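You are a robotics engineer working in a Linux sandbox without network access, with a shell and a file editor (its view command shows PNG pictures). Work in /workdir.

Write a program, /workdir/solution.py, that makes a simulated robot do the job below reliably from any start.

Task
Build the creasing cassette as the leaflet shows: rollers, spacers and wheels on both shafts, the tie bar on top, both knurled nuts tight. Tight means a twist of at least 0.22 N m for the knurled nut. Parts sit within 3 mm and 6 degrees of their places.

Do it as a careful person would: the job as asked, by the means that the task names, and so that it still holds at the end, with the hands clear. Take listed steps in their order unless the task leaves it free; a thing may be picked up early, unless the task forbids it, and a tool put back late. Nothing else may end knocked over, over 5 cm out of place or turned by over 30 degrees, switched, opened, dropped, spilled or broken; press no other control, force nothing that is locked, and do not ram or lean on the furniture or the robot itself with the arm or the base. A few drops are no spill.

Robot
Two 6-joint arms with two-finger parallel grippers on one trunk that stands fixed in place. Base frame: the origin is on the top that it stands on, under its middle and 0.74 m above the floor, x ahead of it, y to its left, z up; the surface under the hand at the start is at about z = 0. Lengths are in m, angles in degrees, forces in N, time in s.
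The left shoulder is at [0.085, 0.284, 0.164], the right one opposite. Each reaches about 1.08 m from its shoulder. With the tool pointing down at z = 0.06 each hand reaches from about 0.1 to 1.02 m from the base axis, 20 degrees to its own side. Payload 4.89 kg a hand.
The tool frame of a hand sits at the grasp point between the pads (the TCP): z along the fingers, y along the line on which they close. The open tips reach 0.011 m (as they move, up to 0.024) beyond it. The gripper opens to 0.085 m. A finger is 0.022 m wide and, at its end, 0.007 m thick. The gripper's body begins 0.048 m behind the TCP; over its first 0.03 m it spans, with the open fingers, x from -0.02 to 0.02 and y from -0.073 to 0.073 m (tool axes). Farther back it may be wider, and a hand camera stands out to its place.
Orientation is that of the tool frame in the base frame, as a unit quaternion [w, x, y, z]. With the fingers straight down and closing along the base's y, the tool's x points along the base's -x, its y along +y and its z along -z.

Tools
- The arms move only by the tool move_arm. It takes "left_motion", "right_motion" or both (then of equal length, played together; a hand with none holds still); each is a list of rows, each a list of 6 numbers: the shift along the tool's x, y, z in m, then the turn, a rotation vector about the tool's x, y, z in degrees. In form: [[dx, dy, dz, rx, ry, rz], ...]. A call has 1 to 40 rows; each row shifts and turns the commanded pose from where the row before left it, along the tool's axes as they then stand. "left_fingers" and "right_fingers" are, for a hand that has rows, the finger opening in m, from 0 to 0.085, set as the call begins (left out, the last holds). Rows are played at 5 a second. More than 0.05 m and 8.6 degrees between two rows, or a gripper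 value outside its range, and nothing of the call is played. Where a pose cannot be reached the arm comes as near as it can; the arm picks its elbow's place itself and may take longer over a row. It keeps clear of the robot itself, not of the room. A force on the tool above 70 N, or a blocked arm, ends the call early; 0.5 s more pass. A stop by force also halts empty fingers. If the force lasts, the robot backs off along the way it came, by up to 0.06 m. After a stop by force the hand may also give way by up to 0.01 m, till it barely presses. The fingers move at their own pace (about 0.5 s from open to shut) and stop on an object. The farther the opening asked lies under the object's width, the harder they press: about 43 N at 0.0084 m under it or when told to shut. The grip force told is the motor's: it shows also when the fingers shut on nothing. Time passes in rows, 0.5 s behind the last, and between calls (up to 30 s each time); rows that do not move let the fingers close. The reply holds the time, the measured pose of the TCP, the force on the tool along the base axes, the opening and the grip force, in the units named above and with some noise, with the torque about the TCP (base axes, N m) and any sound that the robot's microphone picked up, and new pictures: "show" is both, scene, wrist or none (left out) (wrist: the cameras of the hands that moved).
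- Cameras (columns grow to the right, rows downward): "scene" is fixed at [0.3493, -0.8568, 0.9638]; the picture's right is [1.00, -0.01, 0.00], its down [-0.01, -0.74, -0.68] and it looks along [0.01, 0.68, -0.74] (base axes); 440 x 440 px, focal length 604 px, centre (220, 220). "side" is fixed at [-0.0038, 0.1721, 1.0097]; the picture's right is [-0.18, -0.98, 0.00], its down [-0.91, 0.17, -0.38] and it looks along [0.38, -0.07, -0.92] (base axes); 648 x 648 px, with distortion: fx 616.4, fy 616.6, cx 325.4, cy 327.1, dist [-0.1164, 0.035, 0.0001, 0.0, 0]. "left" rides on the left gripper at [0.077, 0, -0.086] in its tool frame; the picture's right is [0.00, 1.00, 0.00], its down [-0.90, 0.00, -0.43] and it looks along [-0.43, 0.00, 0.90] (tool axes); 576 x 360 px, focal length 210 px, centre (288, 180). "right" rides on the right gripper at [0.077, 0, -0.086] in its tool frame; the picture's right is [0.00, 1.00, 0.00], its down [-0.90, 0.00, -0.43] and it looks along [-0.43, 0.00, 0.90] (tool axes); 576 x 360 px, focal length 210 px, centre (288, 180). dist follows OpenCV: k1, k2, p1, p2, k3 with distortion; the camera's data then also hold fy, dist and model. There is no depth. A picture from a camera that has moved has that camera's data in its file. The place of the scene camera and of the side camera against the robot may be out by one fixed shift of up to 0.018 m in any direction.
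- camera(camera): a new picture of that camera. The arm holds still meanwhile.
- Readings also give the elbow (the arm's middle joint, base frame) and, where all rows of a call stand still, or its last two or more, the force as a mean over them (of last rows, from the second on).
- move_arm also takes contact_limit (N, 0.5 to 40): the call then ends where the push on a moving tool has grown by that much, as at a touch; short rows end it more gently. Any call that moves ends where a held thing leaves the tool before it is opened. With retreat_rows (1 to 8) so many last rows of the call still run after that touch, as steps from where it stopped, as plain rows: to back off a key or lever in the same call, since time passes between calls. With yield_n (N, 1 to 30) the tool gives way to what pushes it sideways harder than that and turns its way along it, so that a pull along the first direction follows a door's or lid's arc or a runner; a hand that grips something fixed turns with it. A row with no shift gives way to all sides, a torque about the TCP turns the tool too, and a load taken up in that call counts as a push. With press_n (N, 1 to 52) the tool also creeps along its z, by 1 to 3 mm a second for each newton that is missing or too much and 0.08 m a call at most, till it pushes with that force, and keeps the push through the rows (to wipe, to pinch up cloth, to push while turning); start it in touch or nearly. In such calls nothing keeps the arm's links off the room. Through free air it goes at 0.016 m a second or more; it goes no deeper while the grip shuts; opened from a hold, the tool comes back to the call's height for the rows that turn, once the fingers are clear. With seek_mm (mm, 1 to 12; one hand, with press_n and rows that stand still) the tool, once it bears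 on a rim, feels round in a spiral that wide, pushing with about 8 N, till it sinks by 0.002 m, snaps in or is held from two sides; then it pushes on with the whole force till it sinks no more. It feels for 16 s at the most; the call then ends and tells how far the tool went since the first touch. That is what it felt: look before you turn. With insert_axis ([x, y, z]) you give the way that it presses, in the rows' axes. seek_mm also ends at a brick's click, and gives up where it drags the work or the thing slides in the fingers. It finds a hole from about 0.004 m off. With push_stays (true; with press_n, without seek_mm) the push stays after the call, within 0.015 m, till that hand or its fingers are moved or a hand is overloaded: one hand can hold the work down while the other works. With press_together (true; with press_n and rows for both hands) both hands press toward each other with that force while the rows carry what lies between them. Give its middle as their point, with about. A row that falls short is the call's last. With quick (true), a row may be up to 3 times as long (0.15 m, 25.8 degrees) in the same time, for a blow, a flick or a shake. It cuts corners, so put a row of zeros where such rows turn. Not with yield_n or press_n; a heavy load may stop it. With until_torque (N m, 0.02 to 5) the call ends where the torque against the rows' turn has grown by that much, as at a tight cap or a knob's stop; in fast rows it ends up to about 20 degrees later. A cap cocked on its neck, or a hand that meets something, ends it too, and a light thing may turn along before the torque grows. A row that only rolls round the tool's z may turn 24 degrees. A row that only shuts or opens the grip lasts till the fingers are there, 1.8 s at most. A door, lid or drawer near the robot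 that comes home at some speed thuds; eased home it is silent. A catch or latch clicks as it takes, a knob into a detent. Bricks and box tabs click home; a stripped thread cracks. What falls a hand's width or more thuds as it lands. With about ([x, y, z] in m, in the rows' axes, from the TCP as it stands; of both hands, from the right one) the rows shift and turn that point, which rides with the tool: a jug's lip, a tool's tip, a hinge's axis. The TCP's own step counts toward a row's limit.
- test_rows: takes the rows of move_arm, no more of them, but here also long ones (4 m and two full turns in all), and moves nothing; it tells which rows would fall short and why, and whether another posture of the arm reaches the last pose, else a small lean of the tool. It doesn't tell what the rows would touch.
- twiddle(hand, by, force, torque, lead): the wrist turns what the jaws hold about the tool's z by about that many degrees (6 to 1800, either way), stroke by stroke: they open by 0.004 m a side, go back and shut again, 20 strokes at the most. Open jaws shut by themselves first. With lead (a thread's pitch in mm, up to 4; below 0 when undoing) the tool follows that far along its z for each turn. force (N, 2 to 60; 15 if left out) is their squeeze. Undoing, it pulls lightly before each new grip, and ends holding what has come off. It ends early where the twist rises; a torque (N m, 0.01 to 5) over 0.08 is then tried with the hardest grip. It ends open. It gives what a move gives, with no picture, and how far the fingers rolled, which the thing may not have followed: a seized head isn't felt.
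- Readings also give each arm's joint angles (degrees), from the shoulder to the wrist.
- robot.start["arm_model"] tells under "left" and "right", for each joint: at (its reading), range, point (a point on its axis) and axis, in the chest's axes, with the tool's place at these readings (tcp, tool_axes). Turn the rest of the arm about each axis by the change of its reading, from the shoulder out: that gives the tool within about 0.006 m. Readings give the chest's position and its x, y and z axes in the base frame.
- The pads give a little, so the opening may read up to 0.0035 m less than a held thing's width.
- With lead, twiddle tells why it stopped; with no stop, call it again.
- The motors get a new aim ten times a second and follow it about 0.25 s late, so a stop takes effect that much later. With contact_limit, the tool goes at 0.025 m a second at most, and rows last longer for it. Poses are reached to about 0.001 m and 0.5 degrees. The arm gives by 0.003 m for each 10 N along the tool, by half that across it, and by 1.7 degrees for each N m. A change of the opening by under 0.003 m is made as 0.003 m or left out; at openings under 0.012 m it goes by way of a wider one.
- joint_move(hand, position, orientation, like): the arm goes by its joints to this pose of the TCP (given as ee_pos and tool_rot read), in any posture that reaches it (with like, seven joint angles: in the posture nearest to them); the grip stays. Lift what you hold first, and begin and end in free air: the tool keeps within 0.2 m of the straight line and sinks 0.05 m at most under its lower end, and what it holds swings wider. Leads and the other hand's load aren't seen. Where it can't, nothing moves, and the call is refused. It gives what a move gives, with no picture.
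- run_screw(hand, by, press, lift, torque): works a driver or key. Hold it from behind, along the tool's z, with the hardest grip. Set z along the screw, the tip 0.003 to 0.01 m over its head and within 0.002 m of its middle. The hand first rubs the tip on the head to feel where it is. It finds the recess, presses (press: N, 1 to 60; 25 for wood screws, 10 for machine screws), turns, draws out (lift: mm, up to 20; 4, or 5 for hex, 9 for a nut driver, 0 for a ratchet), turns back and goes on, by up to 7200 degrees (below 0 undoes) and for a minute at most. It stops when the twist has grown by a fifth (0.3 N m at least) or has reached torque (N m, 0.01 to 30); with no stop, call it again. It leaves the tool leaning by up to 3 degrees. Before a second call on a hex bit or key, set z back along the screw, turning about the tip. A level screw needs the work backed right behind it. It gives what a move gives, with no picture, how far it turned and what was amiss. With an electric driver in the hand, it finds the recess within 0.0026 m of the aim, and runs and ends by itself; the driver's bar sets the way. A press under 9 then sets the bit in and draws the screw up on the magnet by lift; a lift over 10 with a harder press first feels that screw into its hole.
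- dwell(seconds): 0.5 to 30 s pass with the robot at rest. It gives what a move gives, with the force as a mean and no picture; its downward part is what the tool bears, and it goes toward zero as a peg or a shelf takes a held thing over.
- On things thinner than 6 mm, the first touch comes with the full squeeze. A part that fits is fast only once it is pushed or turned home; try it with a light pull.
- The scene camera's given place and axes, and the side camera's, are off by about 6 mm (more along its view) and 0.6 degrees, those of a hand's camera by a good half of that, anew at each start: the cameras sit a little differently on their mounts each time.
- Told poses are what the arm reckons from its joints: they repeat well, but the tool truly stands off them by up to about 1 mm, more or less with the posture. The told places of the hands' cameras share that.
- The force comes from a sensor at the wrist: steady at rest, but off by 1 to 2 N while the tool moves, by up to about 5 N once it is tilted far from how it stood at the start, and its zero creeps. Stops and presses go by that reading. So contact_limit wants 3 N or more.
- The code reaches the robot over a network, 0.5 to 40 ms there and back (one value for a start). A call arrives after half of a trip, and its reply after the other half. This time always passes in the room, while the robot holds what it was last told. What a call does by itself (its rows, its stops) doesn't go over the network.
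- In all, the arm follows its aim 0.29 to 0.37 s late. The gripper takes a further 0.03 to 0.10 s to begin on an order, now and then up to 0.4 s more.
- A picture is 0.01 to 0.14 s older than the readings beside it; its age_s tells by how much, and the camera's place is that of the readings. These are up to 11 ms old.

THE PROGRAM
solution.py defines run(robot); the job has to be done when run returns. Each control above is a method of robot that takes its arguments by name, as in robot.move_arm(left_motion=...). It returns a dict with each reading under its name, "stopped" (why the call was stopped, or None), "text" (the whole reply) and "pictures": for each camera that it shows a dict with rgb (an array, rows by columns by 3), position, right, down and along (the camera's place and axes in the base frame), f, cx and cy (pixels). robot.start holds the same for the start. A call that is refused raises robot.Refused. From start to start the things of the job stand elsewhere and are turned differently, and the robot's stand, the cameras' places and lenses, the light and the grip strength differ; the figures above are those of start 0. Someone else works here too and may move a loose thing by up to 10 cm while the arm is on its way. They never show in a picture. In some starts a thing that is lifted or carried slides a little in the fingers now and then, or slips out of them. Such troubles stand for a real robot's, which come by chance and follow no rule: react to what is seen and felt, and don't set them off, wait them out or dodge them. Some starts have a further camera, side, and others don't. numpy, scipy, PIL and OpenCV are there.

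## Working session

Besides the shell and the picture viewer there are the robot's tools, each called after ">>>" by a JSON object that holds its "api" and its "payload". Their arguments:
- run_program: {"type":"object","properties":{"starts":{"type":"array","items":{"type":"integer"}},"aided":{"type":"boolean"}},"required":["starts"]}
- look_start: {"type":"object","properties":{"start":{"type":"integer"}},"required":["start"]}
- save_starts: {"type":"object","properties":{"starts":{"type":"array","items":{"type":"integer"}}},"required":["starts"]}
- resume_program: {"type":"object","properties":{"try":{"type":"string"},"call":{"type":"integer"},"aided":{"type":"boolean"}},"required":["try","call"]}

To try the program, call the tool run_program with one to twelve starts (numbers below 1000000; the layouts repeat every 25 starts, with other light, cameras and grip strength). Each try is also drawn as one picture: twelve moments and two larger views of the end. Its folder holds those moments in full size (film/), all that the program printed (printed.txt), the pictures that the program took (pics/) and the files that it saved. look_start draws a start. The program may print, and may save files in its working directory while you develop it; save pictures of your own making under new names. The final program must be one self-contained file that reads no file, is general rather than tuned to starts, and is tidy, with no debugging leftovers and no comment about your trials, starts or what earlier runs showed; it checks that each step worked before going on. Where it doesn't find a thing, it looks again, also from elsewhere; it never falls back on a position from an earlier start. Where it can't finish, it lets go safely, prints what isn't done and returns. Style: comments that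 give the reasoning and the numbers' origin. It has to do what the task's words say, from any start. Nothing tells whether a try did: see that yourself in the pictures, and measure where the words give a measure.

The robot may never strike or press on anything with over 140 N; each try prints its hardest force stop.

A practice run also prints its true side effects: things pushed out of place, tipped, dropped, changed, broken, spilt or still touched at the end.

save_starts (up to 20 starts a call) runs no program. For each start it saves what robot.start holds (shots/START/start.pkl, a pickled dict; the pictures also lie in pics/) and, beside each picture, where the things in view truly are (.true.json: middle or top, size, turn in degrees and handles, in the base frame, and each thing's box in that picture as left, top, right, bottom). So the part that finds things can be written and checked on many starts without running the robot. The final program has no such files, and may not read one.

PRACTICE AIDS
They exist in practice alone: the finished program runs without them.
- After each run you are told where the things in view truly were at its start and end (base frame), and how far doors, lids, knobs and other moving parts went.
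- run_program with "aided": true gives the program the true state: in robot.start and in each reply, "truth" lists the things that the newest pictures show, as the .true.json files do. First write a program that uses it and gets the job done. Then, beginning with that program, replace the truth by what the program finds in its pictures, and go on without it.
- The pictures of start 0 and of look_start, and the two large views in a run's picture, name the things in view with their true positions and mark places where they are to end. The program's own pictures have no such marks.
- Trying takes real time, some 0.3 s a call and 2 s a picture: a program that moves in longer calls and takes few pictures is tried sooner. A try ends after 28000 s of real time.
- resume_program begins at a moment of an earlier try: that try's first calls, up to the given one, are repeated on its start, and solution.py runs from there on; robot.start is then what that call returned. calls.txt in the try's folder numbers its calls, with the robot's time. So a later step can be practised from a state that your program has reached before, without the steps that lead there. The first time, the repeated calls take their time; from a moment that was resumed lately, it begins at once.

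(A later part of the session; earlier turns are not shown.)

```bash
cd /workdir && cat w/src/a_head.py w/src/b_vision.py
```

```text
"""Build the creasing cassette.

Each hand surveys the bench with its own camera and calibrates that camera from
the same pictures. The parts are then taken one by one in the leaflet's order,
looked at again just before the grip and in the fingers, and felt onto their
shaft. The tie bar follows, and both nuts are run down and tightened.

Lengths are in m, angles in degrees, forces in N. A tool orientation is given as
yaw (0: the jaws close along the base's y, the camera is on the robot's side)
and tilt (the hand leans away from its camera, about the closing axis).
"""
from collections import Counter
from dataclasses import dataclass
from itertools import product

import cv2
import numpy as np
from scipy import ndimage
from scipy.optimize import least_squares
from scipy.spatial.transform import Rotation

# ---------------------------------------------------------------- the kit


@dataclass(frozen=True)
class Kind:
    """A sort of part. Its own frame lies in the middle of its underside."""
    name: str
    colour: str
    width: float        # what the jaws close on
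    height: float
    circles: tuple      # (x, radius) of the round edges on its top face
    box: tuple = ()     # length and width of an oblong top face
    foot: float = 0.003  # how far the fingertips stay above its underside


# Sizes as measured with the hand cameras and the jaws. Edges are rounded, so
# the circles that a camera sees are a little smaller than the widths.
BORE = (0, 0.0084)
SPACING = 0.056  # between the two shafts
ROLLER = Kind("rubber pull roller", "grey", 0.053, 0.018, ((0, 0.0169), BORE))
RIBBED = Kind("ribbed creasing wheel", "red", 0.056, 0.016, ((0, 0.0233), BORE))
GROOVED = Kind("grooved creasing wheel", "grey", 0.053, 0.016, ((0, 0.0263), BORE))
LONG = Kind("long spacer", "blue", 0.030, 0.026, ((0, 0.0148), BORE), foot=0.008)
SHORT = Kind("short spacer", "yellow", 0.030, 0.014, ((0, 0.0148), BORE))
NUT = Kind("knurled nut", "grey", 0.0285, 0.015, ((0, 0.0137), (0, 0.0042)), foot=0.0045)
BAR = Kind("tie bar", "yellow", 0.030, 0.010,
           ((-SPACING / 2, 0.0047), (SPACING / 2, 0.0047)), (0.0995, 0.0295), foot=0.002)
PLATE = Kind("base plate", "green", 0.080, 0.016,
             ((-SPACING / 2, 0.015), (SPACING / 2, 0.015)), (0.1485, 0.0785))
ROUND_KINDS = (ROLLER, RIBBED, GROOVED, LONG, SHORT, NUT)

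# Steps 2 to 7 of the leaflet, as (left shaft, right shaft) seen from the
# labelled front of the plate, which faces the robot as the leaflet does.
LAYERS = ((ROLLER, ROLLER), (LONG, LONG), (RIBBED, GROOVED),
          (SHORT, SHORT), (GROOVED, RIBBED), (ROLLER, ROLLER))
SIDES = ("left", "right")

# Heights over the bench, found by touch: the collars that carry the stacks,
# the shafts' shoulders that carry the tie bar, and the tips of the M8 studs.
COLLAR_Z, SHOULDER_Z, TIP_Z = 0.016, 0.1245, 0.1495
PITCH_MM = 1.5
# The task asks for 0.22 N m. The wrist reads a twist to about 0.03 N m and the
# pads begin to slip on the knurl at 0.5 N m, so aim between the two.
NUT_TORQUE = 0.35

# ---------------------------------------------------------------- seeing

# The part of the base frame that is mapped, in cells of CELL.
BENCH_X, BENCH_Y, CELL = (-0.10, 0.76), (-0.54, 0.72), 0.002
GRID = np.stack(np.meshgrid(np.arange(*BENCH_X, CELL), np.arange(*BENCH_Y, CELL), [0.0],
                            indexing="ij"), -1)[:, :, 0]

# Hues as (log red/green, log blue/yellow) relative to the bench top in the same
# picture, which takes out the light, the shadows and the camera's colour cast.
# Black, steel and white all count as grey.
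HUES = {"bench": (0, 0), "grey": (-0.13, 0.33), "blue": (-0.65, 1.0), "red": (0.7, -0.2),
        "yellow": (0.04, -0.36), "green": (-0.38, 0.33)}
# The share of a part's outline that lies on edges of the picture. A part in plain
# view gives 0.8 to 1, a half hidden one less, printed labels up to 0.75.
FOUND, CLEAR = 0.55, 0.75
UP = np.array([0.0, 0.0, 1.0])


def turn_z(degrees):
    return Rotation.from_euler("z", degrees, degrees=True).as_matrix()


def circle(x, radius, z):
    """Points and tangents of a level circle, about 2 mm apart."""
    a = np.linspace(0, 2 * np.pi, int(radius * 2500) + 10, endpoint=False)
    return (np.column_stack([x + radius * np.cos(a), radius * np.sin(a), z + 0 * a]),
            np.column_stack([-np.sin(a), np.cos(a), 0 * a]))


def outline(kind):
    """Points and tangents of the edges on a part's top face, in its own frame."""
    pieces = [circle(x, radius, kind.height) for x, radius in kind.circles]
    if kind.box:
        corners = np.array([(1, 1), (-1, 1), (-1, -1), (1, -1), (1, 1)]) * kind.box / 2
        for a, b in zip(corners, corners[1:]):
            length = np.linalg.norm(b - a)
            s = np.linspace(0.08, 0.92, int(length / 0.004))[:, None]
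            pieces.append((np.hstack([a + s * (b - a), kind.height + 0 * s]),
                           np.tile([*(b - a) / length, 0], (len(s), 1))))
    return tuple(np.vstack(column) for column in zip(*pieces))


@dataclass
class Place:
    """Where a part is: the origin and the axes of its frame."""
    origin: np.ndarray
    axes: np.ndarray

    def moved(self, step):
        """Shifted and turned (rotation vector, radians) in its own axes."""
        return Place(self.origin + self.axes @ step[:3],
                     self.axes @ Rotation.from_rotvec(step[3:]).as_matrix())

    def carry(self, points):
        return self.origin + np.asarray(points) @ self.axes.T

    @property
    def yaw(self):
        return np.degrees(np.arctan2(self.axes[1, 0], self.axes[0, 0]))


def lying_at(xy, yaw=0.0, z=0.0):
    return Place(np.array([xy[0], xy[1], z]), turn_z(yaw))


class View:
    """One picture of a hand camera, with its geometry and its colours sorted."""

    def __init__(self, picture, mount):
        self.picture = picture
        # The slight blur takes the grain out and keeps the edges.
        self.image = cv2.GaussianBlur(picture["rgb"].astype(np.float32), (0, 0), 0.7)
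        self.centre = np.array([picture["cx"], picture["cy"]]) - 0.5
        self.mount(mount)
        logs = np.log(self.image + 6)
        hue = np.dstack([logs[..., 0] - logs[..., 1], logs[..., 2] - logs[..., :2].mean(2)])
        # In front of the leaflet most of what is in sight is bare bench. The
        # near-black fingers are left out by their brightness.
        uv = self.project(GRID[50:300:3, 60:-60:3].reshape(-1, 3))
        uv = uv[self.inside(uv)]
        light = self.sample(uv).mean(1)
        uv = uv[light > 0.5 * np.percentile(light, 75)]
        self.hue = hue - np.median(self.sample(uv, hue), axis=0)
        self.labels = np.argmin([np.square(self.hue - h).sum(2) for h in HUES.values()], axis=0)
        dark = self.image.mean(2) < 0.3 * np.median(self.sample(uv).mean(1))
        self.labels[dark & (self.labels == 0)] = list(HUES).index("grey")

    def mount(self, error):
        """Place the camera: where it is told to be, moved by its mount's error."""
        axes = np.column_stack([self.picture[key] for key in ("right", "down", "along")])
        self.camera = Place(np.array(self.picture["position"]), axes).moved(error)

    def project(self, points):
        local = (points - self.camera.origin) @ self.camera.axes
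        return self.centre + self.picture["f"] * local[..., :2] / np.maximum(local[..., 2:], 1e-3)

    def on_level(self, pixel, z):
        ray = self.camera.axes @ [*(pixel - self.centre) / self.picture["f"], 1]
        return self.camera.origin + ray * (z - self.camera.origin[2]) / ray[2]

    def pixel_size(self, place):
        return np.linalg.norm(place.origin - self.camera.origin) / self.picture["f"]

    def inside(self, uv):
        return np.all((uv > 1) & (uv < np.array(self.image.shape[1::-1]) - 2), axis=-1)

    def sample(self, uv, image=None):
        """Values of the picture (or of a map of its size) at pixels, 0 outside."""
        image = self.image if image is None else image
        maps = uv.astype(np.float32).reshape(-1, uv.shape[-2], 2)
        values = cv2.remap(image, maps[..., 0], maps[..., 1], cv2.INTER_LINEAR)
        return values.reshape(uv.shape[:-1] + image.shape[2:])

    def from_above(self, colour, z):
        """Where this colour lies, as a map of the bench on the level z."""
        mask = (self.labels == list(HUES).index(colour)).astype(np.float32)
        return self.sample(self.project(GRID + z * UP), mask)

    def normals(self, points, tangents):
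        uv = self.project(points)
        along = self.project(points + 1e-4 * tangents) - uv
        along /= np.linalg.norm(along, axis=-1, keepdims=True) + 1e-12
        return uv, along[..., ::-1] * (1, -1)

    def edges_near(self, points, tangents, reach):
        """For each point of an outline the edge across it within reach pixels:
        its pixel, its normal, and a weight that is 1 for a clear edge."""
        uv, normal = self.normals(points, tangents)
        steps = np.arange(-reach - 1, reach + 1.01, 0.5)
        profile = self.sample(uv[:, None] + steps[:, None] * normal[:, None])
        slope = np.linalg.norm(profile[:, 2:] - profile[:, :-2], axis=2)
        before, at, after = slope[:, :-2], slope[:, 1:-1], slope[:, 2:]
        steps = steps[2:-2]
        peaks = at * (at >= before) * (at >= after) * np.exp(-0.5 * (steps / reach) ** 2)
        best = np.arange(len(uv)), peaks.argmax(1)
        bend = np.minimum(before[best] - 2 * at[best] + after[best], -1e-6)
        offset = steps[best[1]] + 0.25 * np.clip((before[best] - after[best]) / bend, -1, 1)
        # Grain alone gives slopes of up to about 2 grey levels a pixel.
        weight = np.clip((peaks[best] - 1.5) / 5, 0, 1) * self.inside(uv)
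        return uv + offset[:, None] * normal, normal, weight

    def best_shift(self, kind, place, shifts):
        """The place, shifted by that one of the shifts (in its own axes) which
        lays the part's outline on the most contrast."""
        points, tangents = outline(kind)
        points = place.carry(points)
        _, normal = self.normals(points, tangents @ place.axes.T)
        uv = self.project(points + (shifts @ place.axes.T)[:, None])
        contrast = np.linalg.norm(self.sample(uv + 0.7 * normal) - self.sample(uv - 0.7 * normal),
                                  axis=2) * self.inside(uv)
        best = np.argmax(np.mean(contrast / (contrast + 20), axis=1))
        return place.moved(np.r_[shifts[best], 0, 0, 0])

    def fit(self, kind, place, free):
        """Lay the part's outline on the picture's edges by changing the free ones
        of its six coordinates. Gives the place and the share of it that fits."""
        points, tangents = outline(kind)
        basis = np.eye(6)[list(free)]
        for reach in (2.5, 2.0, 1.5):
            pixels, normal, weight = self.edges_near(place.carry(points),
                                                     tangents @ place.axes.T, reach)

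            def misses(trial):
                return np.sum((self.project(trial.carry(points)) - pixels) * normal, axis=1)

            for _ in range(3):
                miss = misses(place)
                slopes = np.column_stack([(misses(place.moved(1e-5 * e)) - miss) / 1e-5
                                          for e in basis])
                weighted = slopes.T * weight / (1 + (4 * miss / reach) ** 2)
                step = np.linalg.solve(weighted @ slopes + np.eye(len(basis)), -weighted @ miss)
                place = place.moved(step @ basis)
        # From near by, rounded edges and blur count for more than the pixels do.
        slack = max(0.7, 0.0008 / self.pixel_size(place))
        return place, float(np.mean(weight * (np.abs(misses(place)) < slack)))

    def locate(self, kind, place, span):
        """Find a part up to span away from where it is expected, in its own plane."""
        line = np.linspace(-span, span, 2 * int(span / self.pixel_size(place)) + 3)
        shifts = np.stack(np.meshgrid(line, line, [0.0]), -1).reshape(-1, 3)
        free = (0, 1, 5) if kind.box else (0, 1)
        return self.fit(kind, self.best_shift(kind, place, shifts), free)

    def has_colours(self, kind, place):
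        """Whether the top face of a round part at this place is coloured as it should be."""
        def ring(radius, image=None):
            uv = self.project(place.carry(circle(0, radius, kind.height)[0]))
            return np.median(self.sample(uv, image), axis=0)

        hue = ring((kind.circles[0][1] + kind.circles[1][1]) / 2, self.hue)
        # Glare bleaches brass toward the hue of the bench, which is thus no rival.
        nearest = min(list(HUES)[1:], key=lambda name: np.linalg.norm(hue - HUES[name]))
        if kind in (ROLLER, GROOVED):  # both are grey, but a roller's tyre is black
            tyre = ring(0.0215).mean() < 0.72 * ring(0.0125).mean()
            return nearest == "grey" and tyre == (kind is ROLLER)
        return nearest == kind.colour

    def bare(self, points):
        """Which of these points have the bare bench behind them in the picture."""
        return self.sample(self.project(points), (self.labels == 0).astype(np.float32)) > 0.5

    def stands_alone(self, kind, place):
        """Whether there is mostly bare bench round this place, as there is round
        a loose part but not round a print on the leaflet or a collar of the plate."""
        radius = np.hypot(*kind.box) / 2 if kind.box else kind.width / 2
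        around = place.carry(circle(0, radius + 0.009, kind.height / 2)[0])
        return self.bare(around).sum() > 0.5 * self.inside(self.project(around)).sum()

    def round_guesses(self, kind):
        """Spots where a disc of the part's size and colour stands out."""
        radius = kind.width / 2
        half = int((radius + 0.012) / CELL)
        r = np.hypot(*np.mgrid[-half:half + 1, -half:half + 1]) * CELL
        face = (r > kind.circles[1][1] + 0.001) & (r < radius - 0.001)
        around = (r > radius + 0.004) & (r < radius + 0.012)
        match = cv2.filter2D(self.from_above(kind.colour, kind.height), -1,
                             face / face.sum() - around / around.sum())
        peaks = (match > 0.3) & (match == cv2.dilate(match, np.ones((15, 15), np.uint8)))
        spots, count = ndimage.label(peaks)
        return [lying_at(GRID[spots == n][0]) for n in range(1, count + 1)]

    def oblong_guesses(self, kind):
        """Patches of the part's colour with about its length and width."""
        mask = (self.from_above(kind.colour, kind.height) > 0.5).astype(np.uint8)
        if kind is PLATE:  # close the gaps where the shafts cross it
            mask = cv2.morphologyEx(mask, cv2.MORPH_CLOSE, np.ones((15, 15), np.uint8))
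            mask = cv2.morphologyEx(mask, cv2.MORPH_OPEN, np.ones((17, 17), np.uint8))
        guesses = []
        for contour in cv2.findContours(mask, cv2.RETR_EXTERNAL, cv2.CHAIN_APPROX_NONE)[0]:
            (column, row), size, angle = cv2.minAreaRect(contour)
            if np.all(np.abs(np.sort(size)[::-1] * CELL - kind.box) < 0.025):
                yaw = 90 - angle if size[0] > size[1] else -angle
                guesses.append(lying_at(GRID[0, 0, :2] + CELL * np.array([row, column]), yaw))
        return guesses

    def detect(self):
        """All parts that lie flat on the bench, as (kind, place, share that fits)."""
        found = []
        for kind in (*ROUND_KINDS, BAR, PLATE):
            for guess in self.oblong_guesses(kind) if kind.box else self.round_guesses(kind):
                place, share = self.locate(kind, guess, 0.010)
                if (share > FOUND and self.stands_alone(kind, place)
                        and (kind.box or self.has_colours(kind, place))):
                    found.append((kind, place, share))
        kept = []
        for item in sorted(found, key=lambda item: -item[2]):
            if all(np.linalg.norm(item[1].origin - other[1].origin) > 0.02 for other in kept):
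                kept.append(item)
        return kept
```

```bash
cd /workdir && cat w/src/c_bench.py w/src/d_arm.py
```

```text
def calibrate(views):
    """The error of a camera's mount, from parts that it saw from several poses.

    The mount and the parts' places are fitted together, so that all sightings of
    one part meet at its known height. Only the mount's stated scatter is assumed.
    """
    scatter = np.repeat([0.0035, np.radians(0.35)], 3)
    mount = np.zeros(6)
    for _ in range(2):  # the second round finds the edges with the right scale
        marks, sightings = [], []
        for view in views:
            view.mount(mount)
            for kind, place, share in view.detect():
                if share < 0.7 or kind is PLATE:
                    continue
                top = place.carry(kind.height * UP)
                same = [n for n, (other, spot) in enumerate(marks)
                        if other is kind and np.linalg.norm(spot - top) < 0.025]
                if not same:
                    marks.append((kind, top))
                sightings.append((view, same[0] if same else len(marks) - 1, view.project(top)))

        def misses(x):
            for view in views:
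                view.mount(x[:6])
            tops = [top + (*shift, 0) for (_, top), shift in zip(marks, x[6:].reshape(-1, 2))]
            pixels = [view.project(np.array(tops[n])) - pixel for view, n, pixel in sightings]
            return np.concatenate([np.ravel(pixels) / 0.4, x[:6] / scatter])

        mount = least_squares(misses, np.r_[mount, np.zeros(2 * len(marks))],
                              loss="soft_l1", x_scale=0.001).x[:6]
    for view in views:
        view.mount(mount)
    return mount


@dataclass(eq=False)
class Part:
    """A loose part on the bench."""
    kind: Kind
    place: Place
    evidence: float  # grows with each good fit; labels and glints stay near zero

    @property
    def sure(self):
        return self.evidence > 0.3

    def distances(self):
        """How far each cell of the map is from the part's outline."""
        local = (GRID - self.place.origin) @ self.place.axes
        if self.kind.box:
            beyond = np.abs(local[..., :2]) - np.array(self.kind.box) / 2
            return np.linalg.norm(np.maximum(beyond, 0), axis=2)
        return np.hypot(local[..., 0], local[..., 1]) - self.kind.width / 2


class Bench:
    """What the pictures have shown so far: bare bench, loose parts and the plate."""

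    def __init__(self):
        self.bare = np.zeros(GRID.shape[:2], bool)
        self.parts = []
        self.plate = None

    def update(self, view):
        """Take in a picture. Gives the parts that it shows."""
        # The opening drops thin lines where two colours mix to that of the bench.
        self.bare |= ndimage.binary_opening(view.bare(GRID), np.ones((3, 3)))
        seen = []
        for part in list(self.parts):  # known parts go by their shape, which glare doesn't spoil
            place, share = view.locate(part.kind, part.place, 0.004)
            face = circle(0, 0.4 * part.kind.width, part.kind.height)[0]
            if share > CLEAR:
                part.place, part.evidence = place, part.evidence + share - FOUND
                seen.append(part)
            elif view.bare(part.place.carry(face)).mean() > 0.6:
                self.parts.remove(part)
        for kind, place, share in view.detect():
            if kind is PLATE:
                self.plate = self.plate or Part(kind, place, 1.0)
                continue
            near = [part for part in self.parts
                    if np.linalg.norm(part.place.origin - place.origin) < 0.02]
            if any(part in seen or (part.sure and share < CLEAR) for part in near):
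                continue
            self.parts = [part for part in self.parts if part not in near]
            evidence = sum(part.evidence for part in near if part.kind is kind)
            self.parts.append(Part(kind, place, evidence + share - FOUND))
            if share > CLEAR:
                seen.append(self.parts[-1])
        return seen

    def heights(self, without=None):
        """A cautious height map of the bench, if need be without one part."""
        # Whatever isn't known is taken to be as high as a jar, and to rise away
        # from the robot as steeply as the leaflet leans: 0.265 over 0.19.
        rows = np.arange(len(self.bare))[:, None]
        behind = (rows - np.maximum.accumulate(rows * self.bare, axis=0)) * CELL
        height = np.where(self.bare, 0, np.maximum(1.4 * behind, 0.08))
        known = [(part, part.distances()) for part in (*self.parts, self.plate)
                 if part.sure or part is without]
        for part, distance in known:  # the strips that a part itself hid from the camera
            height[~self.bare & (distance < part.kind.height + 0.012)] = part.kind.height
        for part, distance in known:
            if part is without:
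                height[distance < 0.012] = 0
        for part, distance in known:
            if part is not without:
                height[distance < CELL / 2] = part.kind.height
        for x, _ in PLATE.circles:  # the shafts, as wide as the wheels that go on them
            axis = self.plate.place.carry([x, 0, 0])
            height[np.linalg.norm(GRID - axis, axis=2) < RIBBED.width / 2] = TIP_Z
        return height

    def room(self, without=None):
        """A function that tells how far sideways a set of points is from everything."""
        height, step = self.heights(without), 0.01
        gaps = CELL * np.array([
            cv2.distanceTransform((height <= level * step).astype(np.uint8), cv2.DIST_L2, 5)
            for level in range(30)])

        def clearance(points):
            cells = np.rint((points[:, :2] - GRID[0, 0, :2]) / CELL)
            index = np.column_stack([(points[:, 2] - 0.004) // step, cells]).astype(int)
            return gaps[tuple(np.clip(index, 0, np.array(gaps.shape) - 1).T)].min()
        return clearance


# ---------------------------------------------------------------- moving

WRIST = 0.242  # from the TCP back along the tool to the wrist's centre (arm_model)
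# The wrist's centre has to stay this far from the arm's own foot, else the arm
# folds into itself.
WRIST_RANGE = (0.25, 0.82)
CRUISE_Z = 0.22  # a held part clears the studs, and the hand's body the leaflet
STILL = [[0.0] * 6]


class Setback(Exception):
    """A step went wrong in a way that a new attempt may mend."""


class Unfinished(Exception):
    """The job can't be carried on."""


def tool_at(point, yaw, tilt=0.0):
    lean = Rotation.from_euler("y", tilt, degrees=True).as_matrix()
    return Place(np.array(point, float), turn_z(yaw) @ np.diag([-1.0, 1.0, -1.0]) @ lean)


def raised(place, height):
    return Place(place.origin + height * UP, place.axes)


def wrapped(degrees):
    return (degrees + 180) % 360 - 180


def tip_reach(gap):
    """How far the fingertips reach beyond the TCP: they swing out as they close."""
    return float(np.interp(gap, (0, 0.03, 0.053, 0.07, 0.085),
                           (0.0237, 0.0235, 0.020, 0.016, 0.011)))


def hand_points(gap):
    """Points on the outside of the hand, from the fingertips up, in the tool's frame."""
    tip, pad = tip_reach(gap), gap / 2
    sections = ((0.011, pad, tip), (0.011, pad + 0.007, tip), (0.011, pad + 0.013, tip - 0.02),
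                (0.015, pad + 0.025, tip - 0.04), (0.02, 0.073, -0.048), (0.045, 0.073, -0.08),
                (0.06, 0.06, -0.16), (0.08, 0.08, -WRIST))
    points = [(i * x, j * y, z) for x, y, z in sections for i in (-1, 0, 1) for j in (-1, 1)]
    camera = [(x, y, -0.068) for x in (0.06, 0.10) for y in (-0.045, 0, 0.045)]
    return np.array(points + camera)


def rows_through(places, split=True):
    """The rows of move_arm from the first place through the others."""
    rows = []
    for a, b in zip(places, places[1:]):
        shift = a.axes.T @ (b.origin - a.origin)
        turn = Rotation.from_matrix(a.axes.T @ b.axes).as_rotvec(degrees=True)
        count = int(max(np.linalg.norm(shift) / 0.048, np.linalg.norm(turn) / 8.4)) * split + 1
        for n in range(count):
            back = Rotation.from_rotvec(-turn * n / count, degrees=True)
            rows.append([*back.apply(shift / count).tolist(), *(turn / count).tolist()])
    return rows


class Arm:
    """One arm with its gripper and its camera."""

    def __init__(self, robot, hand):
        self.robot, self.hand, self.reply = robot, hand, robot.start
        self.inward = 1 if hand == "right" else -1  # the sense of turning toward the middle
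        self.foot = (np.array(robot.start["chest position"])
                     + robot.start["arm_model"][hand]["point"][0]
                     @ np.array(robot.start["chest axes"]))[:2]
        self.mount = np.zeros(6)
        self.plate = None  # the plate's place as this arm's own camera sees it

    @property
    def tool(self):
        w, *xyz = self.reply[f"{self.hand}_tool_rot"]
        return Place(np.array(self.reply[f"{self.hand}_ee_pos"]),
                     Rotation.from_quat([*xyz, w]).as_matrix())

    @property
    def gap(self):
        return self.reply[f"{self.hand}_finger_gap"]

    def view(self):
        return View(self.robot.camera(camera=self.hand)["pictures"][self.hand], self.mount)

    def stance(self, tool):
        """A tool's place as bearing and distance of the wrist from the foot,
        height of the TCP, yaw against that bearing, and tilt."""
        x, y = tool.carry([0, 0, -WRIST])[:2] - self.foot
        bearing = np.degrees(np.arctan2(y, x))
        yaw = np.degrees(np.arctan2(-tool.axes[0, 1], tool.axes[1, 1]))
        tilt = np.degrees(np.arctan2(tool.axes[2, 0], -tool.axes[2, 2]))
        return np.array([bearing, np.hypot(x, y), tool.origin[2], wrapped(yaw - bearing), tilt])

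    def tool_for(self, bearing, distance, z, twist, tilt):
        """The inverse of stance."""
        wrist = self.foot + turn_z(bearing)[:2, 0] * distance
        axes = tool_at((0, 0, 0), bearing + twist, tilt).axes
        return Place(np.array([*wrist + WRIST * axes[:2, 2], z]), axes)

    def route(self, start, goal):
        """Up, round the foot at cruising height, and down. Going round keeps the
        wrist away from the foot and the last joint within its range."""
        a, b = self.stance(start), self.stance(goal)
        a[2], b[2] = max(a[2], CRUISE_Z), max(b[2], CRUISE_Z)
        return [self.tool_for(*a + share * (b - a)) for share in np.linspace(0, 1, 7)] + [goal]

    def can_visit(self, goal, *further):
        """Whether the arm can travel to the goal, and from there through further places."""
        rows = rows_through([self.tool, *self.route(self.tool, goal), *further], split=False)
        try:
            reply = self.robot.test_rows(**{f"{self.hand}_motion": rows})
        except self.robot.Refused:
            return False
        return reply["text"].startswith("every row is in reach")

    def play(self, rows, fingers=None, **options):
        """Play rows; gives why the call was stopped, if it was."""
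        if fingers is not None:
            options[f"{self.hand}_fingers"] = float(fingers)
        for n in range(0, len(rows), 40):
            self.reply = self.robot.move_arm(**{f"{self.hand}_motion": rows[n:n + 40]}, **options)
            if self.reply["stopped"]:
                return self.reply["stopped"]
        return None

    def move(self, *places, fingers=None, **options):
        """Go straight through these places, and make sure of the last."""
        for _ in range(3):
            stopped = self.play(rows_through([self.tool, *places]) + STILL, fingers, **options)
            if stopped:
                raise Setback(stopped)
            places = places[-1:]
            if np.linalg.norm(self.tool.origin - places[0].origin) < 0.0015:
                return
        if np.linalg.norm(self.tool.origin - places[0].origin) > 0.003:
            raise Setback(f"the {self.hand} arm fell short")

    def travel(self, goal, fingers=None):
        self.move(*self.route(self.tool, goal), fingers=fingers)

    def set_fingers(self, gap):
        self.play(STILL * 3, gap)

    def park(self):
        """Wait high up over the arm's own side, out of the other arm's way."""
        goal = tool_at((*self.foot + (0.36, -0.06 * self.inward), 0.42), 0)
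        if np.linalg.norm(self.tool.origin - goal.origin) > 0.01:
            self.travel(goal)
```

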